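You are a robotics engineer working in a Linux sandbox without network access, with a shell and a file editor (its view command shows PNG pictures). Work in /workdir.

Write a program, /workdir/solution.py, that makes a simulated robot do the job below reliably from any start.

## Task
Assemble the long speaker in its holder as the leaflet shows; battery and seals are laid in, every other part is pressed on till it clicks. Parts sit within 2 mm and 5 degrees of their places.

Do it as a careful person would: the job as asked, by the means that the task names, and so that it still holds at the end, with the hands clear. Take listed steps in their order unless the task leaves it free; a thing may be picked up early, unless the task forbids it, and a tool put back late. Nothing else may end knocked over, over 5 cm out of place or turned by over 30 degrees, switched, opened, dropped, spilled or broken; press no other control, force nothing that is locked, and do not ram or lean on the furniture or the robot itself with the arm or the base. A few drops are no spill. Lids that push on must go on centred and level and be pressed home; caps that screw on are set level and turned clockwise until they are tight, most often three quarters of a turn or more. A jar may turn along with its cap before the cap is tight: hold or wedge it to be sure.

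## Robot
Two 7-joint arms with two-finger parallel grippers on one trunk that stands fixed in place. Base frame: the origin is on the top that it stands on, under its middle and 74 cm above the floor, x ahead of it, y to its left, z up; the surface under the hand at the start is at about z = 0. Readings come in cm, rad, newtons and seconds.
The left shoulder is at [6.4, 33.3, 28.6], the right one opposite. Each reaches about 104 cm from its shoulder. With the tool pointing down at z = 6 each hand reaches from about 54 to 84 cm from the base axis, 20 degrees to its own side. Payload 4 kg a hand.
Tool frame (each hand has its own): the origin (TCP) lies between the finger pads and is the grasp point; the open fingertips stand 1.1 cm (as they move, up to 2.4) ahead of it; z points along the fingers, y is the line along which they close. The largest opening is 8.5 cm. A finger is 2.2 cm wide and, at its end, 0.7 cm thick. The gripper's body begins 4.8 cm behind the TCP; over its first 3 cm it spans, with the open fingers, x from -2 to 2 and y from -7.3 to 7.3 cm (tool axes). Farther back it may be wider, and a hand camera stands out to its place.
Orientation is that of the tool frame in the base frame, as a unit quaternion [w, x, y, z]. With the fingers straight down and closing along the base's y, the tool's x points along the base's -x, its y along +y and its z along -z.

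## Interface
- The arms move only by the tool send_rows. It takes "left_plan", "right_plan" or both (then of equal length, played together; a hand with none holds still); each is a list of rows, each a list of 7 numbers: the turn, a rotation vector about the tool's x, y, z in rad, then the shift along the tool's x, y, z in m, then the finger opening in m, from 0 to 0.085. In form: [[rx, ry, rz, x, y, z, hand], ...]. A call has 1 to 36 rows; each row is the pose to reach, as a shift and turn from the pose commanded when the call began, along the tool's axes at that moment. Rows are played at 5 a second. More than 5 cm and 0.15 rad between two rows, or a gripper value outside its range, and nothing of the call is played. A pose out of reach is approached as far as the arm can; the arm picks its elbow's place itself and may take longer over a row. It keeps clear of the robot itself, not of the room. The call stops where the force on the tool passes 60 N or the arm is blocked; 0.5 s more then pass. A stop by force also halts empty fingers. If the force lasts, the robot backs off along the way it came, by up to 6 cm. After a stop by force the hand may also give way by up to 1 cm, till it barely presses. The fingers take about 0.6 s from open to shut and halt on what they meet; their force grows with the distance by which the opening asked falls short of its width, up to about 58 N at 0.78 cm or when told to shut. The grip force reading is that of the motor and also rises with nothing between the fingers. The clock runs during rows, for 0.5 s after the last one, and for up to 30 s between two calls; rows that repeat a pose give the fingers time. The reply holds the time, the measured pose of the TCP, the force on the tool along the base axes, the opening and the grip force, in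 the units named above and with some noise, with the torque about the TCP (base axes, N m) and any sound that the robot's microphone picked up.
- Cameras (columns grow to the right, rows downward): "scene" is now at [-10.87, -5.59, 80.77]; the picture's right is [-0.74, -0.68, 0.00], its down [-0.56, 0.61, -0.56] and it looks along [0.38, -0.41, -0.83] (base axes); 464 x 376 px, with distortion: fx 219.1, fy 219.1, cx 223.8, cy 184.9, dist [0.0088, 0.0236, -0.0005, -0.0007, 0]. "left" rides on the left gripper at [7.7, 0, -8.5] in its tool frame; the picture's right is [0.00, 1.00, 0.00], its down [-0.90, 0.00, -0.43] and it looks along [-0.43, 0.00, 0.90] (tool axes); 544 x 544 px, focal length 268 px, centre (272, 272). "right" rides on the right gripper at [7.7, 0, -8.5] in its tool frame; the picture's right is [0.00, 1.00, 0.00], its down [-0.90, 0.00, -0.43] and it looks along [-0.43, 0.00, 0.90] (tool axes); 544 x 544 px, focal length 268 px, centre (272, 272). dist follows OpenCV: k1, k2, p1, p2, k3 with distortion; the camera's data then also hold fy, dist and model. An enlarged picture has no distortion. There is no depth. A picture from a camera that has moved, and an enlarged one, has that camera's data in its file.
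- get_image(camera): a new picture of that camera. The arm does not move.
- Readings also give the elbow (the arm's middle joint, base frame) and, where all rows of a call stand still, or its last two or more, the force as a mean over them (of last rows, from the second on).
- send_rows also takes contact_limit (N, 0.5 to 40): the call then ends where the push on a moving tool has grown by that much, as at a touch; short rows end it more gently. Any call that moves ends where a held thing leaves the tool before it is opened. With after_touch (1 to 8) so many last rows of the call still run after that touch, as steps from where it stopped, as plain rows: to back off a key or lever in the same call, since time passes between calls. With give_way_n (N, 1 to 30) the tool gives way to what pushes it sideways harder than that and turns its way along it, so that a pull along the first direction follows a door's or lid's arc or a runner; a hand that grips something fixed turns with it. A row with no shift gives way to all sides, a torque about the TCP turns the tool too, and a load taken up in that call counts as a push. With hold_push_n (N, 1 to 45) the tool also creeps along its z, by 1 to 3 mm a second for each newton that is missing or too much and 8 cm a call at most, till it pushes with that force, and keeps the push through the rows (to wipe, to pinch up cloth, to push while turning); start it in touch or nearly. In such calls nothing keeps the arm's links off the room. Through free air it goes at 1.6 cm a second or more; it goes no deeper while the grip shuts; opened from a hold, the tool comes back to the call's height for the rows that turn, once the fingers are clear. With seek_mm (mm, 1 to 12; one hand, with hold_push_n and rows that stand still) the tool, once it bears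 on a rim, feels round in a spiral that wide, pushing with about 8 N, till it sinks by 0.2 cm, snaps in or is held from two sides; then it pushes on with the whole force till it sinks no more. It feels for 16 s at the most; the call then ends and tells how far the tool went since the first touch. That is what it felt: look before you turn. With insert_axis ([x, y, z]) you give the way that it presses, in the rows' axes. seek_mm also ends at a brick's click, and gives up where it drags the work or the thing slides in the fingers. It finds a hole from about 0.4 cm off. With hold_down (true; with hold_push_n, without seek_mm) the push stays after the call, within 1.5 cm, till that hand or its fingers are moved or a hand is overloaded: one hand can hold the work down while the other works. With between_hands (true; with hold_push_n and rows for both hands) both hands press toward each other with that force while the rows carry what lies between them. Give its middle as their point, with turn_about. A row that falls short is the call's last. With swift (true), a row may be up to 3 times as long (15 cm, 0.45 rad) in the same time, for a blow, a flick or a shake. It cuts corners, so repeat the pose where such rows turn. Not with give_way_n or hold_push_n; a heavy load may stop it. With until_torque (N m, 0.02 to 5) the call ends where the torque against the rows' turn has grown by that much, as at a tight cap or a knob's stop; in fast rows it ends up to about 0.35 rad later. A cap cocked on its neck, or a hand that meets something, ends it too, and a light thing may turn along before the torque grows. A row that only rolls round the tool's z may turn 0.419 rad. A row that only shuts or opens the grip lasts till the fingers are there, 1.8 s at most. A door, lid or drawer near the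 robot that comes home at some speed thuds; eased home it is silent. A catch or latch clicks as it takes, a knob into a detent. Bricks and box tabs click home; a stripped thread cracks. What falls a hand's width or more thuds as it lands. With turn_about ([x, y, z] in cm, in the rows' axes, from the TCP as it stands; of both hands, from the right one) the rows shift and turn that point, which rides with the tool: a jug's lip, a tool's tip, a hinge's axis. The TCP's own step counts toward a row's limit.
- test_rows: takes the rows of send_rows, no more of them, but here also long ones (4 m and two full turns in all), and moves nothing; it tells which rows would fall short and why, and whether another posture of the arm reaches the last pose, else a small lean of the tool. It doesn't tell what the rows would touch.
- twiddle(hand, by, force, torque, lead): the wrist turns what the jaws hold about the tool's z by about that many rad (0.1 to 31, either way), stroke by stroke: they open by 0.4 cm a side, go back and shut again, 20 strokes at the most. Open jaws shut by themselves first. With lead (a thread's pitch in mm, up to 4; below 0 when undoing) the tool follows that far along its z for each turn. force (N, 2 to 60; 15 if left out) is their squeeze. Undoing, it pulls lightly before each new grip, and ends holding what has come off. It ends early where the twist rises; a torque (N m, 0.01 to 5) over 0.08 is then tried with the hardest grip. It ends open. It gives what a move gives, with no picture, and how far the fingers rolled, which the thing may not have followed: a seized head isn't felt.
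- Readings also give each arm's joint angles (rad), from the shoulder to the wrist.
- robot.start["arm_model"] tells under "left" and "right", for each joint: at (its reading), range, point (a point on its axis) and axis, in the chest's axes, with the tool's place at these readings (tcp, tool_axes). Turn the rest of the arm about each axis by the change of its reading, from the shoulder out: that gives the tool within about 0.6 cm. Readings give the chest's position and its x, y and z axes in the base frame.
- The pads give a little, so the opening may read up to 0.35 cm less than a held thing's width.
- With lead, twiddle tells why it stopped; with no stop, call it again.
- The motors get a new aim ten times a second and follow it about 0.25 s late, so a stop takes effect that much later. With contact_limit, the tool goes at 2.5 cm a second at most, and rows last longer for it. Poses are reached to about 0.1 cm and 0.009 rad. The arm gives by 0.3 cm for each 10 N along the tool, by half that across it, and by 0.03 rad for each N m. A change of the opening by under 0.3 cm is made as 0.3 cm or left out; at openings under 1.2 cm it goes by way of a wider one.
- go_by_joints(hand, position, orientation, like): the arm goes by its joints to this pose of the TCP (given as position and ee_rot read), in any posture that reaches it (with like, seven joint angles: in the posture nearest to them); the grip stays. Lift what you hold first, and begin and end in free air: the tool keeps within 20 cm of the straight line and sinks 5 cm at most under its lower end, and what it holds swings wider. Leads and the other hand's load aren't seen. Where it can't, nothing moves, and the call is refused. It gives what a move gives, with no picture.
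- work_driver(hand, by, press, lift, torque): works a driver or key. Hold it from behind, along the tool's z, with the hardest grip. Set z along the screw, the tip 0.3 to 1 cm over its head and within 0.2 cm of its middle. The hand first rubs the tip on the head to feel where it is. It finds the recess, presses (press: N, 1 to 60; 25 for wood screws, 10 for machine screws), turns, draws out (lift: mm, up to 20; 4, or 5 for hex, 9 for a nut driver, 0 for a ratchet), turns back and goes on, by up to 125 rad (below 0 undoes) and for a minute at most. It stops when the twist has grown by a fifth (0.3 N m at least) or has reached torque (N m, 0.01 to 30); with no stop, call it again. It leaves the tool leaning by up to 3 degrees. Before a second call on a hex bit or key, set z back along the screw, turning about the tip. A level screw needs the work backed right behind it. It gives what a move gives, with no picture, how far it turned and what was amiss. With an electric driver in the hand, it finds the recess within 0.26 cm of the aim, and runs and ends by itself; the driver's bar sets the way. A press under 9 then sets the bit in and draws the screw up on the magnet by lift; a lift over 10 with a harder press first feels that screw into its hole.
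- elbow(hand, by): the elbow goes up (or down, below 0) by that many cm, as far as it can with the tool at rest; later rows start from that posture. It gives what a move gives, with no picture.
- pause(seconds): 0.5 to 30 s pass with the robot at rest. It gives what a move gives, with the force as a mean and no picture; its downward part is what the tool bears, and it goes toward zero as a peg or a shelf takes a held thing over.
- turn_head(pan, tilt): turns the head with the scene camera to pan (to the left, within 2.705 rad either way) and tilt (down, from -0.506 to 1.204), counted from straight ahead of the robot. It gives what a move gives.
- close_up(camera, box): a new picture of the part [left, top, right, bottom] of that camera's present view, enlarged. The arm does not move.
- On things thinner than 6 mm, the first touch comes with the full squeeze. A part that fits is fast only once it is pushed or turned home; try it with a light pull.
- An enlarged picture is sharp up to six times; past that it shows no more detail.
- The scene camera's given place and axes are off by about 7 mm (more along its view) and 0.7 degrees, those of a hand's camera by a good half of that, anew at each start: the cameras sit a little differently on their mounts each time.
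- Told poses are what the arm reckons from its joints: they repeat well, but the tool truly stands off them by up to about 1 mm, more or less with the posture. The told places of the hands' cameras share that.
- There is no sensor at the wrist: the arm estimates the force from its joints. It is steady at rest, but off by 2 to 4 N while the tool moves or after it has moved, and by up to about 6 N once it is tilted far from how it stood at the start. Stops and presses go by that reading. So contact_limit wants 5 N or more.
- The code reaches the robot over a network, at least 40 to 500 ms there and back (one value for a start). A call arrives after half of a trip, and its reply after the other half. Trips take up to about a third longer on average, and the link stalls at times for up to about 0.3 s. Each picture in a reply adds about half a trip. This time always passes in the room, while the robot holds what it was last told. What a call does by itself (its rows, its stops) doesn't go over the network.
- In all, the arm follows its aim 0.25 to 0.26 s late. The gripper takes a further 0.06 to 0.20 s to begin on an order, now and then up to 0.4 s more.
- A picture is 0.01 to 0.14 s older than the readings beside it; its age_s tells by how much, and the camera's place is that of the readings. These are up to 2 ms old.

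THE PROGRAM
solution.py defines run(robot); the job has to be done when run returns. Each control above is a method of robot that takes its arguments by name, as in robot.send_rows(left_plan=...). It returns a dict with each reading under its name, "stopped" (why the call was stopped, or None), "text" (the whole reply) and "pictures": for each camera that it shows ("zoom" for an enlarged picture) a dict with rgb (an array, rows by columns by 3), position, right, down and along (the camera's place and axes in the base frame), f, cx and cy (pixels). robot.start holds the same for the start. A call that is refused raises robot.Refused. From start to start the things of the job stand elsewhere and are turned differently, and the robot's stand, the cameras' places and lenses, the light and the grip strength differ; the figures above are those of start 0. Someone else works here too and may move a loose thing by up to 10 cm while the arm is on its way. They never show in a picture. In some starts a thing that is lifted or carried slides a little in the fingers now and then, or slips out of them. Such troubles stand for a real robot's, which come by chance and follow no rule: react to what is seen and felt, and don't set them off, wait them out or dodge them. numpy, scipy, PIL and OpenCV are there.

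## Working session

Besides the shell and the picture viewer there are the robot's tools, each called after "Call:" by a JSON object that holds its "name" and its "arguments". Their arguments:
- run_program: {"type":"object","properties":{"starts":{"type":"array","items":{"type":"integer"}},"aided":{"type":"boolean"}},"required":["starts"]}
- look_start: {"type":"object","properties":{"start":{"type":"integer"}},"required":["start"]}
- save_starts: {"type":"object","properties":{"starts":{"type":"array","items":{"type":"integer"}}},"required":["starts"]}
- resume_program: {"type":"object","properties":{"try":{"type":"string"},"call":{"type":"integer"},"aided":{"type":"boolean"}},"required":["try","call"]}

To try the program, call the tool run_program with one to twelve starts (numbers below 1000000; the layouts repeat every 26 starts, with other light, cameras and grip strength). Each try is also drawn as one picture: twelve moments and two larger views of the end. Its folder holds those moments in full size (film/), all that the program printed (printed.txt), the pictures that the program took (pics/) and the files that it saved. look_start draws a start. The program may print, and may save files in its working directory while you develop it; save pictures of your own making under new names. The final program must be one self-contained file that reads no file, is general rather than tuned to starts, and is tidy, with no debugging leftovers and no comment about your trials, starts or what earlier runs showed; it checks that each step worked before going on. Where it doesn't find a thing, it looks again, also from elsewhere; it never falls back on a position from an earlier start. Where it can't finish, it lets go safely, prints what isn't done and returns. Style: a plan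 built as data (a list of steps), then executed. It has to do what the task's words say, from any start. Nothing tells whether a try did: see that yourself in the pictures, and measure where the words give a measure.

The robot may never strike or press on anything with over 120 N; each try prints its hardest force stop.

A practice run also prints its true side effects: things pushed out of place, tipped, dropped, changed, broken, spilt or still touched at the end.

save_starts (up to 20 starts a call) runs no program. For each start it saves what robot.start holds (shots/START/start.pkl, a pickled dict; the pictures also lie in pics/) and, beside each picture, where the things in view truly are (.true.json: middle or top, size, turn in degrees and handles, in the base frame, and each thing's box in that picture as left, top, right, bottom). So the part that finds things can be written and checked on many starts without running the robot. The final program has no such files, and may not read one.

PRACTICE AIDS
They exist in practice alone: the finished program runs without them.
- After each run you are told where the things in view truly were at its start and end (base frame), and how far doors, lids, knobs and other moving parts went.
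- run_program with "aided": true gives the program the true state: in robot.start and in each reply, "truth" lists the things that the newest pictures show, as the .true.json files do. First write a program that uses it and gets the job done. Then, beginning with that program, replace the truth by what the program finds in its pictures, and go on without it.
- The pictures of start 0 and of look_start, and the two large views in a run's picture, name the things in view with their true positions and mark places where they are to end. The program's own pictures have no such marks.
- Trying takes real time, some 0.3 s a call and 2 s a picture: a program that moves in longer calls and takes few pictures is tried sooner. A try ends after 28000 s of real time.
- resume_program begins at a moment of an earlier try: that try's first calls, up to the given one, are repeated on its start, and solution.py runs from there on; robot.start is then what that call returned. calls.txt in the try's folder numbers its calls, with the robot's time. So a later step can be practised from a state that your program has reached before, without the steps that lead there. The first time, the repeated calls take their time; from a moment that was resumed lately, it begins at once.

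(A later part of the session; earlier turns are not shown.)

Call:
{"name": "run_program", "arguments": {"starts": [1040,1045,1047,1029,1030,1031], "aided": true}}

```text
start 1040: the program ran to its end; ended at 1137 s after 436 calls; force stops 0; side effects: none; picture: runs/062_start1040/film.png
truly, at the start (base frame, cm): battery pack middle [18.1, -35.7, 0.8], turned 154.0 degrees; orange seal middle [54.3, -66.3, 0.2], turned 139.0 degrees; orange seal middle [11.0, -50.4, 0.2], turned -78.0 degrees; white battery clip middle [12.6, -14.9, 0.7], turned 142.0 degrees; circuit board middle [46.4, -16.5, 2.2], turned -94.0 degrees; red wireless module middle [31.6, -17.5, 0.5], turned -157.0 degrees; black baffle middle [40.6, -36.5, 0.9], turned 77.0 degrees; bar driver middle [33.9, -59.8, 1.3], turned -93.0 degrees; bar driver middle [19.0, -45.7, 1.3], turned 37.0 degrees; silver bass disc middle [22.9, -72.0, 0.8], turned 161.0 degrees; ribbed volume knob middle [15.5, -78.4, 0.8], turned -88.0 degrees; orange power button middle [20.8, -59.7, 0.6], turned 5.0 degrees; long grille middle [42.8, -56.8, 0.8], turned -88.0 degrees; header card middle [36.5, -8.8, 7.4], turned -180.0 degrees; short divider middle [43.6, 0.8, 2.1], turned -180.0 degrees; small red speaker middle [44.5, 10.0, 3.4], turned -86.0 degrees
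truly, at the end (base frame, cm): battery pack middle [28.9, -35.0, 2.0], turned 90.0 degrees; orange seal middle [11.0, -50.4, 0.2], turned -78.0 degrees; white battery clip middle [29.0, -36.4, 2.6], turned 91.0 degrees; circuit board middle [29.0, -44.8, 4.0], turned -90.0 degrees; red wireless module middle [29.0, -42.1, 2.5], turned -90.0 degrees; black baffle middle [40.6, -36.5, 0.9], turned 77.0 degrees; bar driver middle [19.0, -45.7, 1.3], turned 37.0 degrees; orange power button middle [20.8, -59.7, 0.6], turned 5.0 degrees; long grille middle [42.8, -56.8, 0.8], turned -88.0 degrees; long grey shell middle [29.0, -40.0, 2.8], turned -90.0 degrees; leaflet middle [61.7, -39.6, 13.3], turned -95.0 degrees; header card middle [36.5, -8.8, 7.4], turned -180.0 degrees; long divider middle [36.5, -5.6, 2.1], turned -180.0 degrees; price card middle [30.0, -2.4, 2.4], turned -180.0 degrees; short divider middle [29.4, 0.8, 2.1], turned -180.0 degrees
TIP module
module: it is not between the fingers
shell: it does not go in
solution.py:1387: RuntimeWarning: invalid value encountered in divide
  spectra = np.array([pattern_spectrum(points * far / (far - points[:, 2:]) / cell, directions, (PATCH, PATCH))
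enough
real 1225 calls 436

start 1045: the program ran to its end; ended at 2797 s after 902 calls; force stops 4, the hardest at 120 N; side effects: show header was pushed out of place; picture: runs/062_start1045/film.png
truly, at the start (base frame, cm): battery pack middle [10.0, 8.0, 0.8], turned 83.0 degrees; orange seal middle [5.9, -7.9, 0.2], turned -67.0 degrees; orange seal middle [17.2, -29.8, 0.2], turned 93.0 degrees; circuit board middle [27.5, 3.0, 2.2], turned -108.0 degrees; red wireless module middle [29.8, -6.0, 0.5], turned 178.0 degrees; black baffle middle [36.1, 0.2, 0.9], turned 94.0 degrees; bar driver middle [32.0, -16.7, 1.3], turned 76.0 degrees; bar driver middle [-2.4, -44.0, 1.3], turned 145.0 degrees; silver bass disc middle [8.8, -20.7, 0.8], turned -97.0 degrees; orange power button middle [40.1, -43.2, 0.6], turned -149.0 degrees; long grille middle [26.5, -38.1, 0.8], turned 71.0 degrees; leaflet middle [52.2, -13.5, 13.3], turned -89.0 degrees; header card middle [26.5, 21.2, 7.4], turned -180.0 degrees; long grey shell middle [19.0, -10.0, 2.8], turned -90.0 degrees
truly, at the end (base frame, cm): 
TIP battery clip
battery clip: it is not between the fingers
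battery clip: it is not between the fingers
battery clip: it does not click
shell: it has slid in the fingers
solution.py:1387: RuntimeWarning: invalid value encountered in divide
  spectra = np.array([pattern_spectrum(points * far / (far - points[:, 2:]) / cell, directions, (PATCH, PATCH))
shell: it is no longer where it was
shell: it is no longer where it was
shell: it is no longer where it was
shell: it is no longer where it was
shell: it does not go in
shell: the right hand did not arrive: stopped (right hand): the force on the tool passed its limit at 68 N (the readings are from after the stop); the commanded pose is now the measured one
shell: the right hand did not arrive: stopped (right hand): the force on the tool passed its limit at 63 N (the readings are from after the stop); the commanded pose is now the measured one
shell: it does not go in
shell: it does not go in
shell: the right hand did not arrive: stopped (right hand): the force on the tool passed its limit at 70 N (the readings are from after the stop); the commanded pose is now the measured one
shell: it does not go in
shell: it is not between the fingers
shell: it does not go in
shell: it does not go in
shell: the right hand did not arrive: stopped (right hand): the force on the tool passed its limit at 120 N (the readings are from after the stop); the commanded pose is now the measured one
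Stopped: the shell could not be put in
Not done: shell, battery, battery clip, board, module, baffle, first seal, second seal, first driver, second driver, bass disc, button, knob, grille.
real 3231 calls 902

start 1047: the program ran to its end; ended at 673 s after 335 calls; force stops 0; side effects: none; picture: runs/062_start1047/film.png
truly, at the start (base frame, cm): battery pack middle [18.9, -29.6, 0.8], turned 26.0 degrees; orange seal middle [15.6, -66.0, 0.2], turned 139.0 degrees; orange seal middle [37.9, -85.0, 0.2], turned 49.0 degrees; white battery clip middle [46.7, -43.7, 0.7], turned 9.0 degrees; circuit board middle [29.7, -26.8, 2.2], turned -176.0 degrees; red wireless module middle [13.2, -44.6, 0.5], turned -77.0 degrees; black baffle middle [40.9, -43.9, 0.9], turned -89.0 degrees; bar driver middle [28.2, -82.9, 1.3], turned -89.0 degrees; bar driver middle [17.1, -54.1, 1.3], turned 80.0 degrees; silver bass disc middle [8.4, -68.3, 0.8], turned 153.0 degrees; orange power button middle [30.3, -75.3, 0.6], turned 71.0 degrees; long grille middle [39.7, -72.1, 0.8], turned 91.0 degrees; leaflet middle [62.9, 7.0, 13.3], turned -90.0 degrees; small red speaker middle [44.5, 0.0, 3.4], turned -86.0 degrees; short divider middle [43.6, -9.2, 2.1], turned -180.0 degrees; header card middle [36.5, -18.8, 7.4], turned -180.0 degrees
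truly, at the end (base frame, cm): battery pack middle [29.0, -45.0, 2.0], turned -90.0 degrees; orange seal middle [15.6, -66.0, 0.2], turned 139.0 degrees; white battery clip middle [29.0, -46.4, 2.6], turned -91.0 degrees; circuit board middle [29.0, -54.8, 4.0], turned -90.0 degrees; red wireless module middle [29.0, -52.1, 2.5], turned 90.0 degrees; black baffle middle [40.9, -43.9, 0.9], turned -89.0 degrees; bar driver middle [17.1, -54.1, 1.3], turned 80.0 degrees; silver bass disc middle [8.4, -68.3, 0.8], turned 153.0 degrees; ribbed volume knob middle [37.7, -60.7, 0.8], turned -15.0 degrees; long grille middle [39.7, -72.1, 0.8], turned 91.0 degrees; long grey shell middle [29.0, -50.0, 2.8], turned -90.0 degrees; leaflet middle [62.6, -53.4, 13.3], turned -90.0 degrees; header card middle [36.5, -18.8, 7.4], turned -180.0 degrees; long divider middle [36.5, -15.6, 2.1], turned -180.0 degrees; price card middle [30.0, -12.4, 2.4], turned -180.0 degrees; short divider middle [29.4, -9.2, 2.1], turned -180.0 degrees
TIP module
module: it is not between the fingers
enough
real 741 calls 335

start 1029: the program ran to its end; ended at 738 s after 404 calls; force stops 0; side effects: bar shell is still touched; picture: runs/062_start1029/film.png
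truly, at the start (base frame, cm): battery pack middle [17.5, -35.9, 0.8], turned -149.0 degrees; orange seal middle [32.2, -54.2, 0.2], turned 3.0 degrees; orange seal middle [19.2, -77.0, 0.2], turned 149.0 degrees; white battery clip middle [48.9, -50.1, 0.7], turned -46.0 degrees; circuit board middle [38.4, -21.2, 2.2], turned 32.0 degrees; red wireless module middle [20.4, -24.1, 0.5], turned 132.0 degrees; black baffle middle [40.3, -37.2, 0.9], turned 69.0 degrees; silver bass disc middle [48.2, -74.2, 0.8], turned 176.0 degrees; ribbed volume knob middle [39.0, -51.4, 0.8], turned 45.0 degrees; orange power button middle [46.8, -56.7, 0.6], turned 151.0 degrees; long grille middle [32.3, -64.1, 0.8], turned 153.0 degrees; header card middle [36.5, -8.8, 7.4], turned -180.0 degrees; leaflet middle [62.9, -40.0, 13.3], turned -90.0 degrees; short divider middle [43.6, 0.8, 2.1], turned -180.0 degrees; long grey shell middle [29.0, -40.0, 2.8], turned -90.0 degrees; small red speaker middle [44.5, 10.0, 3.4], turned -86.0 degrees
truly, at the end (base frame, cm): battery pack middle [15.1, -68.0, 24.0], turned 20.0 degrees; orange seal middle [32.2, -54.2, 0.2], turned 3.0 degrees; orange seal middle [19.2, -77.0, 0.2], turned 149.0 degrees; white battery clip middle [16.4, -67.5, 24.8], turned -160.0 degrees; circuit board middle [24.0, -64.7, 27.4], turned 20.0 degrees; black baffle middle [40.3, -37.2, 0.9], turned 69.0 degrees; bar driver middle [12.1, -47.5, 1.3], turned 170.0 degrees; bar driver middle [19.5, -49.0, 1.3], turned -126.0 degrees; silver bass disc middle [48.2, -74.2, 0.8], turned 176.0 degrees; ribbed volume knob middle [39.0, -51.4, 0.8], turned 45.0 degrees; long grille middle [32.3, -64.1, 0.8], turned 152.0 degrees; long grey shell middle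 [19.7, -66.3, 25.5], turned 20.0 degrees
TIP module
module: it is not between the fingers
shell: it does not go in
shell: there is no way for the right hand
shell: there is no way for the right hand
shell: there is no way for the right hand
shell: there is no way for the right hand
shell: there is no way for the right hand
shell: there is no way for the right hand
shell: there is no way for the right hand
shell: there is no way for the right hand
shell: there is no way for the right hand
shell: there is no way for the right hand
shell: there is no way for the right hand
shell: there is no way for the right hand
shell: there is no way for the right hand
shell: there is no way for the right hand
shell: there is no way for the right hand
Stopped: the shell could not be put in
While drawing back: there is no way for the right hand
Not done: shell, module, baffle, first seal, second seal, first driver, second driver, bass disc, button, knob, grille.
real 843 calls 404

start 1030: the program ran to its end; ended at 2076 s after 862 calls; force stops 0; side effects: none; picture: runs/062_start1030/film.png
truly, at the start (base frame, cm): battery pack middle [4.3, 21.7, 0.8], turned -176.0 degrees; orange seal middle [23.1, -17.0, 0.2], turned 167.0 degrees; orange seal middle [18.6, -31.1, 0.2], turned 177.0 degrees; white battery clip middle [18.9, 26.0, 0.7], turned -34.0 degrees; circuit board middle [7.9, 9.9, 2.2], turned -152.0 degrees; red wireless module middle [10.5, 21.9, 0.5], turned -153.0 degrees; black baffle middle [28.0, 23.6, 0.9], turned -80.0 degrees; bar driver middle [-4.6, -10.5, 1.3], turned 37.0 degrees; bar driver middle [4.1, -14.9, 1.3], turned 136.0 degrees; silver bass disc middle [12.9, -10.5, 0.8], turned -4.0 degrees; ribbed volume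 knob middle [37.1, -22.3, 0.8], turned 103.0 degrees; orange power button middle [31.9, 8.0, 0.6], turned 32.0 degrees; long grille middle [31.4, -3.9, 0.8], turned -118.0 degrees; leaflet middle [52.9, 67.0, 13.3], turned -90.0 degrees; short divider middle [33.6, 50.8, 2.1], turned -180.0 degrees; small red speaker middle [34.5, 60.0, 3.4], turned -86.0 degrees
truly, at the end (base frame, cm): battery pack middle [19.0, 15.0, 2.0], turned 90.0 degrees; orange seal middle [23.1, -17.0, 0.2], turned 167.0 degrees; orange seal middle [18.6, -31.1, 0.2], turned 177.0 degrees; white battery clip middle [18.9, 26.0, 0.7], turned -34.0 degrees; circuit board middle [7.9, 9.9, 2.2], turned -152.0 degrees; red wireless module middle [10.5, 21.9, 0.5], turned -153.0 degrees; black baffle middle [28.0, 23.6, 0.9], turned -80.0 degrees; bar driver middle [-4.6, -10.5, 1.3], turned 37.0 degrees; bar driver middle [4.1, -14.9, 1.3], turned 136.0 degrees; silver bass disc middle [12.9, -10.5, 0.8], turned -4.0 degrees; ribbed volume knob middle [37.1, -22.3, 0.8], turned 103.0 degrees; orange power button middle [31.9, 8.0, 0.6], turned 32.0 degrees; long grille middle [31.4, -3.9, 0.8], turned -118.0 degrees; long grey shell middle [19.0, 10.0, 2.8], turned -90.0 degrees; header card middle [26.5, 41.2, 7.4], turned -180.0 degrees; long divider middle [26.5, 44.4, 2.1], turned -180.0 degrees
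TIP battery
battery: it is not between the fingers
shell: it does not go in
solution.py:1387: RuntimeWarning: invalid value encountered in divide
  spectra = np.array([pattern_spectrum(points * far / (far - points[:, 2:]) / cell, directions, (PATCH, PATCH))
shell: it does not go in
shell: the left hand did not arrive: stopped in row 5 (left hand): the arm was blocked (hand on the other arm); the commanded pose is now the measured one
shell: no hold suits it
shell: it is not between the fingers
shell: it is not between the fingers
shell: no hold suits it
shell: it does not go in
battery: it is not between the fingers
enough
real 2132 calls 862

start 1031: the program ran to its end; ended at 2098 s after 648 calls; force stops 0; side effects: pressed on shelving with the arm or base; picture: runs/062_start1031/film.png
truly, at the start (base frame, cm): battery pack middle [16.3, -33.5, 0.8], turned -164.0 degrees; orange seal middle [24.0, -81.8, 0.2], turned 72.0 degrees; orange seal middle [17.3, -71.1, 0.2], turned -143.0 degrees; white battery clip middle [35.0, -35.7, 0.7], turned -166.0 degrees; circuit board middle [12.4, -22.8, 2.2], turned -41.0 degrees; red wireless module middle [34.5, -17.6, 0.5], turned 53.0 degrees; black baffle middle [40.6, -33.3, 0.9], turned -88.0 degrees; bar driver middle [32.2, -81.4, 1.3], turned 0.0 degrees; bar driver middle [14.5, -42.7, 1.3], turned 19.0 degrees; silver bass disc middle [46.5, -49.3, 0.8], turned -64.0 degrees; ribbed volume knob middle [15.0, -61.6, 0.8], turned -134.0 degrees; orange power button middle [41.7, -74.0, 0.6], turned 49.0 degrees; long grille middle [34.4, -62.4, 0.8], turned -89.0 degrees; header card middle [36.5, -8.8, 7.4], turned -180.0 degrees; short divider middle [43.6, 0.8, 2.1], turned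 -180.0 degrees; small red speaker middle [44.5, 10.0, 3.4], turned -86.0 degrees
truly, at the end (base frame, cm): battery pack middle [1.9, -67.8, 1.2], turned 134.0 degrees; orange seal middle [24.0, -81.8, 0.2], turned 72.0 degrees; orange seal middle [17.3, -71.1, 0.2], turned -143.0 degrees; white battery clip middle [2.9, -68.9, 1.8], turned 133.0 degrees; circuit board middle [8.7, -74.9, 3.2], turned -47.0 degrees; red wireless module middle [4.2, -71.9, 0.9], turned 43.0 degrees; black baffle middle [40.6, -33.3, 0.9], turned -88.0 degrees; bar driver middle [14.5, -42.7, 1.3], turned 19.0 degrees; silver bass disc middle [46.5, -49.3, 0.8], turned -64.0 degrees; ribbed volume knob middle [15.0, -61.6, 0.8], turned -134.0 degrees; orange power button middle [41.7, -74.0, 0.6], turned 49.0 degrees; long grille middle [37.0, -64.0, 0.8], turned -105.0 degrees; long grey shell middle [5.4, -71.5, 2.0], turned -46.0 degrees
TIP module
board: it is not between the fingers
module: it is not between the fingers
shell: there is no way for the right hand
shell: the right hand did not arrive: stopped (right hand): the arm was blocked (forearm on something outside); the commanded pose is now the measured one
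solution.py:1387: RuntimeWarning: invalid value encountered in divide
  spectra = np.array([pattern_spectrum(points * far / (far - points[:, 2:]) / cell, directions, (PATCH, PATCH))
shell: it is not between the fingers
shell: it had to be drawn aside
shell: it is not between the fingers
shell: it does not go in
shell: the right hand did not arrive: stopped in row 5 (right hand): the arm was blocked (upper arm on something outside); the commanded pose is now the measured one
shell: the right hand did not arrive: stopped in row 12 (right hand): the arm was blocked (upper arm on something outside); the commanded pose is now the measured one
shell: the right hand did not arrive: stopped in row 21 (right hand): the arm was blocked (upper arm on something outside); the commanded pose is now the measured one
shell: the right hand did not arrive: stopped in row 7 (right hand): the arm was blocked (upper arm on something outside); the commanded pose is now the measured one
shell: the right hand did not arrive: stopped in row 3 (right hand): the arm was blocked (forearm on something outside); the commanded pose is now the measured one
shell: the right hand did not arrive: stopped in row 10 (right hand): the arm was blocked (upper arm on something outside); the commanded pose is now the measured one
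shell: it is not between the fingers
shell: it had to be drawn aside
shell: the right hand did not arrive: stopped in row 19 (right hand): the arm was blocked (forearm on something outside); the commanded pose is now the measured one
shell: the right hand did not arrive: stopped in row 2 (right hand): the force on the tool changed by as much as was asked; the commanded pose now lies on the row's line, as far along as the tool got
Stopped: the shell could not be put in
Not done: shell, module, baffle, first seal, second seal, first driver, second driver, bass disc, button, knob, grille.
real 2534 calls 648
```

```bash
cd /workdir; grep -n "passed its limit" runs/062_start1045/log.txt | cut -c1-200; n=$(grep "at 120 N" runs/062_start1045/log.txt | head -1 | sed 's/^\[\([0-9]*\)\].*/\1/'); awk -v a=$((n-14)) -v b=$((n+1)) -F'[][]' '$2>=a && $2<=b' runs/062_start1045/log.txt | sed 's/  */ /g' | cut -c1-200
```

```text
636:[429]    r swing_to swing_to [13.32 19.16 14.47] F [  6. -10.  14.] w 8.37 g 0.0 t 1348.2 j3 0.17  stopped (right hand): the force on the tool passed its limit at 68 N (the readings are from after
637:[429] TROUBLE the right hand did not arrive: stopped (right hand): the force on the tool passed its limit at 68 N (the readings are from after the stop); the commanded pose is now the measured one
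641:[432]    r swing_to swing_to [26.99 17.98 11.04] F [ 1.  2. -1.] w 8.53 g 0.1 t 1362.1 j3 1.02  stopped (right hand): the force on the tool passed its limit at 63 N (the readings are from after th
642:[432] TROUBLE the right hand did not arrive: stopped (right hand): the force on the tool passed its limit at 63 N (the readings are from after the stop); the commanded pose is now the measured one
868:[618]    r swing_to swing_to [12.56 18.12 12.43] F [ 6. -8.  3.] w 8.56 g 0.0 t 1967.9 j3 0.13  stopped (right hand): the force on the tool passed its limit at 70 N (the readings are from after th
869:[618] TROUBLE the right hand did not arrive: stopped (right hand): the force on the tool passed its limit at 70 N (the readings are from after the stop); the commanded pose is now the measured one
1202:[896]    r swing_to swing_to [24.31 26.58 14.66] F [2. 1. 3.] w 8.53 g 0.1 t 2779.9 j3 0.18  stopped (right hand): the force on the tool passed its limit at 120 N (the readings are from after the
1203:[896] TROUBLE the right hand did not arrive: stopped (right hand): the force on the tool passed its limit at 120 N (the readings are from after the stop); the commanded pose is now the measured o
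[882] r lift_elbow lift_elbow [26.45 -5.23 20.98] F [ 1. 0. -2.] w 5.59 g 29.1 t 2743.4 j3 2.66 
[883] r follow glide [35.06 -0.46 32.1 ] F [ 2. 0. -0.] w 5.59 g 29.7 t 2748.6 j3 2.35 
[884] r follow glide [35.26 -0.31 35.04] F [ 1. -1. 0.] w 5.59 g 28.9 t 2749.9 j3 2.41 
[885] r lift_elbow lift_elbow [35.26 -0.32 35.01] F [ 1. -0. 0.] w 5.59 g 29.4 t 2751.0 j3 2.41 
[886] r follow glide [24.21 4.66 17.01] F [ 2. -1. 1.] w 5.59 g 29.8 t 2756.2 j3 1.01 
[887] r follow glide [24.2 4.69 16.99] F [ 0. -0. -2.] w 5.59 g 29.4 t 2757.2 j3 1.02 
[888] r lift_elbow lift_elbow [24.21 4.69 16.97] F [ 2. -1. 1.] w 5.59 g 29.5 t 2760.4 j3 0.04 
[889] r follow glide [11.43 9.72 7.52] F [ 1. -2. -1.] w 5.59 g 29.9 t 2764.8 j3 0.07 
[890] r follow glide [11.5 9.74 7.01] F [ 2. -2. -1.] w 5.59 g 29.8 t 2766.2 j3 0.07 
[891] r follow lay_down [11.5 9.77 5.41] F [ 0. -1. -1.] w 5.59 g 29.6 t 2767.7 j3 0.08 
[892] r follow lay_down [11.5 9.74 4.59] F [ 3. -0. -2.] w 5.59 g 29.7 t 2770.3 j3 0.08 stopped in row 9 (right hand): TOUCH
[893] r set_opening lay_down [11.46 9.79 4.64] F [ 3. -1. -1.] w 6.59 g 0.1 t 2771.7 j3 0.08 
[894] r follow lay_down [11.52 9.77 9.1 ] F [ 2. -1. -0.] w 6.59 g 0.0 t 2773.3 j3 0.06 
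[895] r follow swing [11.5 9.78 12.12] F [ 1. -0. -0.] w 8.53 g 0.1 t 2774.6 j3 0.05 
[896] r swing_to swing_to [24.31 26.58 14.66] F [2. 1. 3.] w 8.53 g 0.1 t 2779.9 j3 0.18 stopped (right hand): the force on the tool passed its limit at 120 N (the readings are from after the stop)
[896] TROUBLE the right hand did not arrive: stopped (right hand): the force on the tool passed its limit at 120 N (the readings are from after the stop); the commanded pose is now the measured one
[897] r set_opening free_hand [24.32 26.63 14.75] F [3. 0. 3.] w 8.53 g 0.1 t 2781.2 j3 0.17 
```

```bash
cd /workdir; awk '/TIP_OUT/{f=1} f' runs/062_start1031/log.txt | sed 's/  */ /g' | cut -c1-180 | head -34; echo ....; awk '/does not go in/{f=1} f' runs/062_start1029/log.txt | sed 's/  */ /g' | cut -c1-180 | head -24
```

```text
[277] TIP_OUT 
[278] r follow swing [ 29.03 -39.12 9.38] F [ 1. 2. -3.] w 5.6 g 20.6 t 624.9 j3 -0.48 
[279] r swing_to swing_to [ 28.51 -42.39 16.73] F [-2. 2. -3.] w 5.6 g 20.7 t 628.6 j3 0.56 
[280] r swing_to swing_to [ 18.43 -52.51 15.37] F [-0. 3. -2.] w 5.6 g 20.8 t 633.0 j3 -0.81 
[281] REFUSED go_by_joints it found no way there; nothing moved [ 4.9 -54.4 14.3] [-0.41 0.98 -0. 2.32 0.76 1.24 2.19]
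[282] r follow swing [ 18.41 -52.55 22.85] F [ 0. 2. -3.] w 5.6 g 21.3 t 634.9 j3 -1.01 
[283] REFUSED go_by_joints it found no way there; nothing moved [ 10.2 -55.5 25.8] [-0.14 0.69 -0. 2.38 0.78 1.49 0.72]
[284] r follow swing [ 18.36 -52.6 33.33] F [ 1. 3. -3.] w 5.6 g 20.7 t 637.0 j3 -1.20 
[285] REFUSED go_by_joints it found no way there; nothing moved [ 9.5 -54.9 36.3] [-0.14 0.34 -0. 2.32 0.78 1.79 -5.27]
[285] TROUBLE there is no way for the right hand
[285] RECOVER 
[286] r follow free_hand [ 18.37 -52.59 33.32] F [ 1. 3. -3.] w 5.6 g 20.0 t 644.2 j3 -1.20 
[286] LAY_DOWN [ 20.1 -55.3 3.4] tilt 23
[287] REFUSED go_by_joints it found no way there; nothing moved [ 18.8 -50.9 24.4] [-0.46 0.6 -0. 1.83 0.34 1.73 -0.04]
[288] r swing_to swing_to [ 18.26 -51.38 32.03] F [-0. 3. -2.] w 5.6 g 20.3 t 657.9 j3 -0.54 stopped (right hand): the arm was blocked (forearm on something outside)
[288] TROUBLE the right hand did not arrive: stopped (right hand): the arm was blocked (forearm on something outside); the commanded pose is now the measured one
[288] RECOVER 
[289] r follow free_hand [ 18.25 -51.38 32.03] F [-0. 3. -2.] w 5.6 g 21.0 t 658.8 j3 -0.54 
[289] LAY_DOWN [ 25.7 -59.2 3.3] tilt 20
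[290] r swing_to swing_to [ 25.02 -59.46 12.94] F [-0. 1. -1.] w 5.6 g 21.1 t 663.9 j3 -0.07 
[291] r follow swing [ 24.95 -59.55 9.96] F [-0. 2. -1.] w 5.6 g 20.5 t 665.1 j3 -0.09 
[292] r follow lay_down [ 25.01 -59.57 8.38] F [-0. 2. -1.] w 5.6 g 21.0 t 666.4 j3 -0.14 
[293] r follow lay_down [ 25.09 -59.54 7.13] F [0. 3. 4.] w 5.6 g 21.2 t 669.2 j3 -0.17 
[294] r set_opening lay_down [ 25.1 -59.53 7.1 ] F [-1. 2. 1.] w 6.64 g 0.1 t 670.9 j3 -0.17 
[295] r follow lay_down [ 25.06 -59.55 11.49] F [-0. 2. -1.] w 6.64 g 0.0 t 672.7 j3 -0.08 
[296] r follow swing [ 25.04 -59.63 12.99] F [ 0. 2. -2.] w 8.52 g 0.0 t 673.8 j3 -0.06 
[297] r swing_to swing_to [ 36.76 -39.74 17.58] F [-2. 2. -1.] w 8.52 g 0.0 t 677.2 j3 0.01 
[298] r follow swing [ 36.73 -39.88 17.53] F [-2. 2. -1.] w 8.52 g 0.0 t 678.3 j3 0.01 
[299] FIND 068_align_holder match 0.34 [ 0.131 0.116 -0.022 -0. -0. -0.001] at [ 29.11 -39.92 -0.02] -90
[299] CHANGES 069_changes 70843
[300] RECOG 070_recognise_shell match 0.00 at [ 28.87 -41.03 4.18] 0
[300] IDENT 071_identify_shell match 0.17 at [ 28.76 -37.97 9.56] up [-0.81 0.42 -0.4 ] tilt 114 19s
[300] truth [([25.5, -59.6, 3.3], -122.0, 8)]
[300] RECOG 072_recognise_shell match 0.00 at [ 28.88 -40.86 7.48] 0
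....
[256] TROUBLE it does not go in
[256] RECOVER 
[257] r follow free_hand [ 28.71 -41.21 9.99] F [ 5. 1. -3.] w 5.61 g 21.0 t 518.5 j3 0.27 
[257] LAY_DOWN [ 16.8 -67.9 0. ] tilt 0
[258] r follow glide [ 28.28 -50.32 7.9 ] F [ 1. 3. -2.] w 5.61 g 21.7 t 527.7 j3 0.35 
[259] r follow glide [ 28.04 -60.14 28.04] F [-0. -0. -2.] w 5.61 g 21.9 t 532.7 j3 0.41 
[260] r follow glide [ 28.08 -61.32 29.35] F [-0. 0. -2.] w 5.61 g 21.3 t 533.9 j3 0.45 
[261] r follow glide [ 24.27 -65.58 16.25] F [ 1. -0. -2.] w 5.61 g 21.7 t 538.4 j3 1.52 
[262] r lift_elbow lift_elbow [ 24.28 -65.59 16.31] F [-0. 2. -2.] w 5.61 g 21.4 t 543.2 j3 1.98 
[263] r follow glide [ 20.72 -67.1 6.28] F [ 1. -0. -3.] w 5.61 g 22.0 t 547.3 j3 1.55 
[264] r follow swing [ 20.69 -67.1 9.27] F [-0. 1. -2.] w 5.61 g 21.2 t 548.4 j3 1.50 
[265] REFUSED go_by_joints it found no way there; nothing moved [ 17.9 -68.2 9.3] [-0.9 0.84 -0. 1.6 0.42 1.34 -2.74]
[266] r follow swing [ 20.71 -67.11 19.74] F [ 1. 1. -2.] w 5.61 g 21.6 t 550.1 j3 1.34 
[267] REFUSED go_by_joints it found no way there; nothing moved [ 17.9 -68.2 19.8] [-0.9 0.67 -0. 1.53 0.41 1.56 -2.64]
[268] r follow swing [ 20.67 -67.06 30.24] F [ 1. -2. -2.] w 5.61 g 21.3 t 551.8 j3 1.21 
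[269] REFUSED go_by_joints it found no way there; nothing moved [ 17.9 -68.2 30.3] [-0.9 0.55 -0. 1.38 0.43 1.81 -2.52]
[269] TROUBLE there is no way for the right hand
[269] RECOVER 
[270] r follow free_hand [ 20.68 -67.06 30.21] F [ 1. -2. -2.] w 5.61 g 21.5 t 552.7 j3 1.21 
[270] LAY_DOWN [ 12.8 -67.9 0. ] tilt 0
[271] r lift_elbow lift_elbow [ 20.67 -67.07 30.23] F [ 0. 1. -2.] w 5.61 g 21.5 t 555.5 j3 1.73 
[272] r follow glide [ 20.68 -67.08 6.33] F [ 1. -0. -0.] w 5.61 g 21.6 t 559.7 j3 1.56 
[273] r follow swing [ 20.68 -67.1 9.26] F [ 1. 0. -4.] w 5.61 g 22.0 t 560.7 j3 1.51 
[274] REFUSED go_by_joints it found no way there; nothing moved [ 13.9 -68. 9.3] [-0.92 0.78 -0. 1.78 0.55 1.19 -2.69]
```

```bash
cd /workdir; cp -r src src_tip; grep -H "passed its limit\|was blocked" runs/04[4-9]_*/log.txt runs/05*_*/log.txt runs/060_*/log.txt 2>/dev/null | grep -v TROUBLE | sed 's/  */ /g; s/runs\///; s/\/log.txt//' | cut -c1-210; echo; grep -c REFUSED runs/05[125]_*/log.txt runs/060_*/log.txt | tr '\n' ' ' | sed 's/runs\///g; s/\/log.txt//g'; echo; sed -n '429p;432p;618p;895,896p' runs/062_start1045/calls.txt | cut -c1-330
```

```text
044_start37:[95] r press press [ 29.39 -36.53 5.49] F [ 0. -2. -1.] w 0.84 g 0.0 t 228.3 j3 -0.19 stopped in row 2 (right hand): the force on the tool passed its limit at 63 N (the readings are from after the
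046_start39:[274] r follow torture [ 16.17 -57.68 7.02] F [ 0. -1. -1.] w 1.96 g 21.3 t 691.2 j3 0.33 stopped in row 7 (right hand): the arm was blocked (upper arm on something outside)
046_start39:[299] r swing_to swing_to [ 11.18 -58.09 12.76] F [-0. -1. -1.] w 1.99 g 25.7 t 777.7 j3 -0.08 stopped (right hand): the arm was blocked
046_start39:[300] r follow free_hand [ 11.17 -58.13 15.7 ] F [ 1. -0. -0.] w 1.99 g 26.0 t 779.9 j3 -0.11 stopped in row 8 (right hand): the arm was blocked
046_start39:[302] r follow free_hand [ 11.35 -57.95 24.14] F [-0. -1. 0.] w 1.99 g 26.7 t 788.0 j3 -0.15 stopped in row 9 (right hand): the arm was blocked (forearm on something outside)
046_start39:[303] r follow free_hand [ 11.42 -57.93 27.45] F [ 1. -1. 0.] w 1.99 g 26.3 t 791.8 j3 -0.16 stopped in row 9 (right hand): the arm was blocked
046_start39:[329] r follow torture [ 28.52 -28.99 9.25] F [ 3. -4. 4.] w 2.21 g 26.9 t 861.6 j3 -0.24 stopped in row 7 (right hand): the force on the tool passed its limit at 96 N (the readings are from after t
048_start49:[117] l press press [ 24.01 -38.25 5.34] F [ 2. -0. -0.] w 0.0 g 48.6 t 201.2 j3 -0.04 stopped in row 2 (left hand): the arm was blocked
054_start1013:[391] r set_opening take [ 29.97 -39.87 4.86] F [ 1. -1. 2.] w 0.4 g 0.1 t 1372.9 j3 -0.02 stopped in row 2 (right hand): the force on the tool passed its limit at 60 N (the readings are from afte
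055_start101:[124] l press press [ 24.1 -37.94 5.44] F [-0. 1. 2.] w 0.0 g 38.9 t 246.9 j3 -0.02 stopped in row 2 (left hand): the arm was blocked
055_start101:[135] l press press [ 24.07 -37.26 5.45] F [-1. 2. 1.] w 0.0 g 38.5 t 264.1 j3 -0.03 stopped in row 2 (left hand): the arm was blocked
055_start101:[146] l press press [ 24.04 -37.28 5.43] F [1. 4. 3.] w 0.0 g 38.6 t 281.5 j3 -0.04 stopped in row 2 (left hand): the arm was blocked
055_start74:[130] l press press [ 24.08 -32.25 5.69] F [1. 0. 2.] w 0.0 g 35.4 t 276.7 j3 0.01 stopped in row 2 (left hand): the arm was blocked
055_start74:[252] l press press [ 24.05 -31.63 5.67] F [-0. 1. 3.] w 0.0 g 33.8 t 605.5 j3 -0.02 snap stopped in row 2 (left hand): the force on the tool passed its limit at 60 N (the readings are from after th

051_start60:0 051_start61:0 051_start63:0 051_start64:0 051_start67:0 051_start75:0 052_start52:0 052_start53:0 052_start54:0 052_start55:0 052_start56:0 052_start57:0 052_start59:0 052_start62:0 052_start65:0 052_start66:0 052_start68:0 052_start69:0 055_start101:0 055_start50:0 055_start51:0 055_start70:0 055_start71:0 055_start72:0 055_start73:1 055_start74:0 060_start100:0 060_start127:0 060_start76:0 060_start77:0 060_start78:0 060_start83:0 060_start94:0 060_start99:1 
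429 1352.2 s send_rows
432 1365.8 s send_rows
618 1971.5 s send_rows
895 2789.6 s go_by_joints
896 2792.5 s go_by_joints
```

```bash
cd /workdir; for n in 429 618; do awk -v a=$((n-5)) -v b=$((n+9)) -F'[][]' '$2>=a && $2<=b' runs/062_start1045/log.txt | sed 's/  */ /g' | cut -c1-150; echo; done; head -3 runs/062_start1045/calls.txt; ls runs/062_start1045 | grep -v "^[0-9]" 
```

```text
[424] r follow lay_down [11.59 9.81 5.29] F [ 2. -1. -1.] w 5.59 g 28.9 t 1338.1 j3 0.18 
[425] r follow lay_down [11.65 9.81 4.71] F [ 3. -2. -0.] w 5.59 g 29.4 t 1340.5 j3 0.18 stopped in row 8 (right hand): TOUCH
[426] r set_opening lay_down [11.61 9.71 4.7 ] F [ 2. -2. -1.] w 6.59 g 0.0 t 1341.9 j3 0.18 
[427] r follow lay_down [11.53 9.66 9.17] F [ 3. -0. -2.] w 6.59 g 0.1 t 1343.5 j3 0.17 
[428] r follow swing [11.47 9.63 12.13] F [ 1. -2. -1.] w 8.53 g 0.1 t 1344.8 j3 0.16 
[429] r swing_to swing_to [13.32 19.16 14.47] F [ 6. -10. 14.] w 8.37 g 0.0 t 1348.2 j3 0.17 stopped (right hand): the force on the tool passed its li
[429] TROUBLE the right hand did not arrive: stopped (right hand): the force on the tool passed its limit at 68 N (the readings are from after the sto
[429] RECOVER 
[430] r set_opening free_hand [13.17 18.85 14.88] F [ 3. -3. 1.] w 8.29 g 1.1 t 1350.8 j3 0.18 
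[431] r follow free_hand [12.83 19.07 14.31] F [-0. -9. 11.] w 8.32 g 0.0 t 1352.2 j3 0.18 
[432] r swing_to swing_to [26.99 17.98 11.04] F [ 1. 2. -1.] w 8.53 g 0.1 t 1362.1 j3 1.02 stopped (right hand): the force on the tool passed its limi
[432] TROUBLE the right hand did not arrive: stopped (right hand): the force on the tool passed its limit at 63 N (the readings are from after the sto
[432] RECOVER 
[433] r set_opening free_hand [27.09 17.99 11.06] F [1. 2. 0.] w 8.53 g 0.0 t 1363.3 j3 1.01 
[434] r follow free_hand [27.19 17.95 14.97] F [ 2. 0. -2.] w 8.53 g 0.1 t 1365.8 j3 1.13 
[435] r swing_to swing_to [13.38 6.32 16.74] F [ 3. -2. -2.] w 8.53 g 0.0 t 1370.7 j3 -0.00 
[436] r swing_to swing_to [ 11.03 -10.02 17.47] F [-0. -1. -1.] w 8.53 g 0.2 t 1374.4 j3 0.09 
[437] r follow swing [ 11.11 -10.06 17.58] F [-0. -2. -1.] w 8.53 g 0.1 t 1375.6 j3 0.09 
[438] FIND 198_align_holder match 0.36 [ 0.06 -0.15 -0.021 0. -0. 0.001] at [ 18.79 -10. -0.02] -90
[438] CHANGES 199_changes 63746

[613] r follow lay_down [11.48 9.7 5.18] F [-0. 1. -3.] w 5.59 g 29.8 t 1958.9 j3 0.16 
[614] r follow lay_down [11.49 9.71 5.08] F [ 0. 1. -1.] w 5.59 g 29.5 t 1960.5 j3 0.15 stopped in row 4 (right hand): TOUCH
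[615] r set_opening lay_down [11.49 9.71 5.08] F [ 0. 1. -1.] w 6.59 g 0.0 t 1961.9 j3 0.15 
[616] r follow lay_down [11.54 9.79 9.56] F [ 2. -1. -2.] w 6.59 g 0.0 t 1963.5 j3 0.14 
[617] r follow swing [11.58 9.77 12.58] F [ 1. -2. -0.] w 8.53 g 0.0 t 1964.8 j3 0.13 
[618] r swing_to swing_to [12.56 18.12 12.43] F [ 6. -8. 3.] w 8.56 g 0.0 t 1967.9 j3 0.13 stopped (right hand): the force on the tool passed its limi
[618] TROUBLE the right hand did not arrive: stopped (right hand): the force on the tool passed its limit at 70 N (the readings are from after the sto
[618] RECOVER 
[619] r set_opening free_hand [12. 18.2 12.32] F [-1. -3. -0.] w 8.53 g 0.1 t 1969.5 j3 0.14 
[620] r follow free_hand [12.31 18.32 14.98] F [ 3. -2. -1.] w 8.53 g 0.1 t 1971.5 j3 0.10 
[621] r swing_to swing_to [12.31 -0.02 21.7 ] F [ 2. -2. -2.] w 8.53 g 0.1 t 1979.5 j3 0.10 
[622] r swing_to swing_to [ 9.42 -5.52 18.99] F [ 0. -0. -0.] w 8.53 g 0.0 t 1981.6 j3 0.20 
[623] r swing_to swing_to [ 11.08 -10.07 17.48] F [ 1. -0. -2.] w 8.53 g 0.2 t 1983.5 j3 0.22 
[624] r follow swing [ 11.08 -10.04 17.5 ] F [ 1. -1. -2.] w 8.53 g 0.0 t 1984.7 j3 0.22 
[625] FIND 242_align_holder match 0.36 [ 0.068 -0.154 -0.02 0. -0. 0.001] at [ 18.81 -10.01 -0.02] -90
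[625] CHANGES 243_changes 56378
[626] seen shell 0.26@11.8,2.0,-0.0 0.24@18.8,-10.8,0.0 0.23@18.8,-9.2,0.0 0.14@18.9,-4.9,-0.0
[626] RECOG 244_recognise_shell match 0.18 at [12.02 2.54 0. ] 2
[626] IDENT 245_identify_shell match 0.15 at [11.8 2.72 2.03] up [-0. -0. 1.] tilt 0 9s
[626] RECOG 246_recognise_shell match 0.25 at [ 18.84 -10.83 0.02] -90
[626] IDENT 247_identify_shell match 0.11 at [30.3 -3.01 4.89] up [ 0. -0.87 -0.49] tilt 119 8s
[627] r swing_to swing_to [19.32 1.49 37.98] F [ 1. -2. 2.] w 8.53 g 0.0 t 2010.7 j3 0.04 

1 2.8 s go_by_joints
2 6.0 s go_by_joints
3 9.4 s go_by_joints
calls.txt
film
film.png
log.txt
pics
printed.txt
solution.py
state_173.pkl
state_33.pkl
state_71.pkl
tipped1.jpg
```

```bash
cd /workdir; for f in runs/05[125]_*/log.txt runs/060_*/log.txt; do grep -o "j3 [-0-9.]*" $f | awk -v f=${f:5:12} '{a=$2<0?-$2:$2; if(a>m)m=a; if(a>.7)n++} END{printf "%s %.2f/%d; ", f,m,n}'; done; echo; grep -h "lift_elbow" runs/05[125]_*/log.txt runs/060_*/log.txt | wc -l; grep -h -B1 "lift_elbow" runs/060_*/log.txt runs/055_*/log.txt | sed 's/  */ /g' | cut -c1-120 | head -40; diff src_v5/h_job.py src/h_job.py | head -150
```

```text
051_start60/ 0.58/0; 051_start61/ 1.06/2; 051_start63/ 0.81/7; 051_start64/ 0.80/3; 051_start67/ 0.84/5; 051_start75/ 1.14/12; 052_start52/ 0.78/3; 052_start53/ 0.79/1; 052_start54/ 1.07/2; 052_start55/ 1.13/2; 052_start56/ 0.55/0; 052_start57/ 0.85/5; 052_start59/ 0.78/1; 052_start62/ 0.76/3; 052_start65/ 0.94/6; 052_start66/ 0.95/5; 052_start68/ 0.53/0; 052_start69/ 0.93/5; 055_start101 1.16/7; 055_start50/ 2.82/27; 055_start51/ 0.73/2; 055_start70/ 0.87/5; 055_start71/ 0.87/10; 055_start72/ 1.19/1; 055_start73/ 1.18/2; 055_start74/ 1.12/15; 060_start100 1.12/16; 060_start127 1.16/8; 060_start76/ 0.97/8; 060_start77/ 1.00/5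; 060_start78/ 0.80/1; 060_start83/ 0.81/2; 060_start94/ 0.54/0; 060_start99/ 0.78/1; 
125
[179] r follow glide [ 43.98 -71.99 5.24] F [ 2. -1. 1.] w 1.4 g 20.7 t 346.0 j3 1.12 
[180] r lift_elbow lift_elbow [ 43.94 -72.08 5.24] F [ 0. -1. 1.] w 1.4 g 20.3 t 349.8 j3 0.23 
--
[274] r follow glide [ 34.68 -37.09 4.93] F [-1. 2. -2.] w 0.6 g 46.5 t 555.1 j3 0.74 
[275] r lift_elbow lift_elbow [ 34.65 -37.07 4.92] F [-2. -0. -1.] w 0.6 g 46.5 t 557.2 j3 0.24 
[276] r follow glide [ 37.7 -30.94 4.95] F [ 2. -1. -0.] w 0.6 g 46.6 t 560.5 j3 0.53 
[277] r lift_elbow lift_elbow [ 37.72 -30.95 4.94] F [ 3. -0. -0.] w 0.6 g 46.6 t 561.7 j3 0.41 
--
[380] r follow glide [ 24.06 -42.38 11.71] F [ 1. 0. -1.] w 4.39 g 18.1 t 786.1 j3 0.69 
[381] r lift_elbow lift_elbow [ 24.05 -42.37 11.69] F [ 2. 0. -2.] w 4.39 g 18.0 t 787.7 j3 0.37 
--
[466] r follow glide [ 21.11 -38.86 13.6 ] F [-0. -0. -0.] w 2.23 g 18.3 t 963.9 j3 0.60 
[467] r lift_elbow lift_elbow [ 21.09 -38.87 13.6 ] F [-0. -0. -0.] w 2.23 g 19.0 t 964.8 j3 0.60 
--
[286] r follow glide [ 36.17 -36.5 4.92] F [-2. -1. 0.] w 0.6 g 50.3 t 543.5 j3 0.81 
[287] r lift_elbow lift_elbow [ 36.17 -36.49 4.91] F [-1. 0. 1.] w 0.6 g 51.0 t 545.8 j3 0.23 
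--
[391] r follow glide [ 25.67 -44.44 11.68] F [-1. 0. -0.] w 4.37 g 19.6 t 779.8 j3 0.66 
[392] r lift_elbow lift_elbow [ 25.67 -44.43 11.68] F [-2. 0. -0.] w 4.37 g 20.0 t 781.0 j3 0.46 
--
[429] r follow glide [ 21.61 -50.9 11.47] F [-2. -0. 0.] w 4.39 g 19.7 t 847.9 j3 0.63 
[430] r lift_elbow lift_elbow [ 21.61 -50.9 11.47] F [-2. -0. 0.] w 4.39 g 19.7 t 849.3 j3 0.39 
--
[580] r follow glide [ 37.37 -61.09 12.78] F [-1. 2. 2.] w 5.59 g 19.9 t 1137.8 j3 0.66 
[581] r lift_elbow lift_elbow [ 37.37 -61.11 12.73] F [-1. 1. 2.] w 5.59 g 19.6 t 1139.1 j3 0.56 
--
[583] r follow glide [ 31.53 -55.73 9.26] F [-2. 0. -0.] w 5.59 g 20.0 t 1145.0 j3 1.16 
[584] r lift_elbow lift_elbow [ 31.53 -55.76 9.23] F [-2. 0. 1.] w 5.59 g 20.2 t 1148.3 j3 0.25 
--
[87] l follow glide [24.13 27.43 16.19] F [ 1. 0. -1.] w 3.89 g 0.1 t 203.8 j3 -0.73 
[88] l lift_elbow lift_elbow [24.13 27.42 16.18] F [ 1. -0. -1.] w 3.89 g 0.0 t 204.9 j3 -0.73 
[89] l follow glide [25.24 10.99 13.41] F [ 1. 0. -2.] w 3.89 g 0.2 t 208.3 j3 -0.97 
[90] l lift_elbow lift_elbow [25.25 11.01 13.42] F [ 1. -1. -2.] w 3.89 g 0.0 t 210.1 j3 -0.64 
[91] l follow glide [16.93 -3.89 13.46] F [ 1. -1. -2.] w 3.89 g 0.0 t 213.5 j3 -0.89 
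[92] l lift_elbow lift_elbow [16.94 -3.91 13.5 ] F [ 1. -1. -2.] w 3.89 g 0.0 t 215.5 j3 -0.37 
[93] l follow glide [ 8.53 -18.9 11.28] F [ 2. -1. -2.] w 3.89 g 0.0 t 219.0 j3 -0.65 
[94] l lift_elbow lift_elbow [ 8.55 -18.88 11.32] F [ 1. 0. -1.] w 3.89 g 0.0 t 220.6 j3 -0.37 
--
[102] l follow glide [ 20.02 -15.99 19.69] F [-1. -2. -2.] w 1.39 g 17.2 t 240.3 j3 -0.64 
[103] l lift_elbow lift_elbow [ 20.01 -16.02 19.71] F [ 2. -1. -1.] w 1.39 g 16.6 t 242.2 j3 -0.20 
5c5
< ATTEMPTS = 16
---
> ATTEMPTS, PATIENCE, TIPPINGS = 16, 4, 3
64a65
>         self.tippings, self.spilt_at = 0, None
214c215
<             if found.match > (0.6 if part.doubtful else 0.3):
---
>             if found.match > (0.6 if part.doubtful else 0.42):
218c219
<         for kind in sorted(filter(scene.missing, KINDS), key=lambda kind: kind is fallen):
---
>         for kind in sorted(filter(scene.missing, scene.kinds), key=lambda kind: kind is fallen):
380c381
<         part.frame = twin_like(kind, found.frame, way.frame) if part.view else on_table(found.frame)
---
>         part.frame = twin_like(kind, found.frame, way.frame) if part.view or part.on_holder else on_table(found.frame)
477a479,485
>     def tip_out(self, part):
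>         """Turns the held shell over above a free place, rocks it there, and turns it back."""
>         hand, tool = self.hand, self.scene.tipping(part, self.hold)[1]
>         self.travel(hand, tool)
>         part.to_tip, self.spilt_at, way_round = False, tool[:3, 3], -np.copysign(np.pi, hand.joints[6])
>         hand.go(*(tool @ flat_pose(0, 0, 0, share * way_round) for share in (0.5, 1, 1.25, 0.8, 1.1, 0.5, 0)))
> 
546a555,556
>         if part.to_tip:
>             self.tip_out(part)
611c621
<                 self.scene.done += (step,)
---
>                 self.scene.done += (self.scene.todo.pop(0),)
657a668,675
>     def prepare(self):
>         """Finds what has been tipped out of the shell, and notes how the holder looks before a step."""
>         place, self.spilt_at = self.spilt_at, None
>         for kind in KINDS:
>             if place is not None and self.scene.missing(kind):
>                 self.search_round(place, kind)
>         self.note_holder()
> 
658a677
>         """Tries a step till it is done, or till it has to wait for the shell to be tipped out."""
662,664c681,685
<                 if not attempt:
<                     self.note_holder()
<                 return self.install(step, self.recover(step, clicks) if attempt else None, clicks)
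---
>                 part = self.recover(step, clicks) if attempt else self.prepare()
>                 if not part and attempt >= PATIENCE and self.tippings < TIPPINGS and self.scene.may_be_trapped(step.kind):
>                     self.tippings += 1
>                     return self.scene.plan_tipping()
>                 return self.install(step, part, clicks)
675,676c696,697
<         for step in PLAN:
<             job.perform(step)
---
>         while job.scene.todo:
>             job.perform(job.scene.todo[0])
684c705
<     undone = [step.name for step in PLAN[len(job.scene.done):]]
---
>     undone = [step.name for step in job.scene.todo]
```

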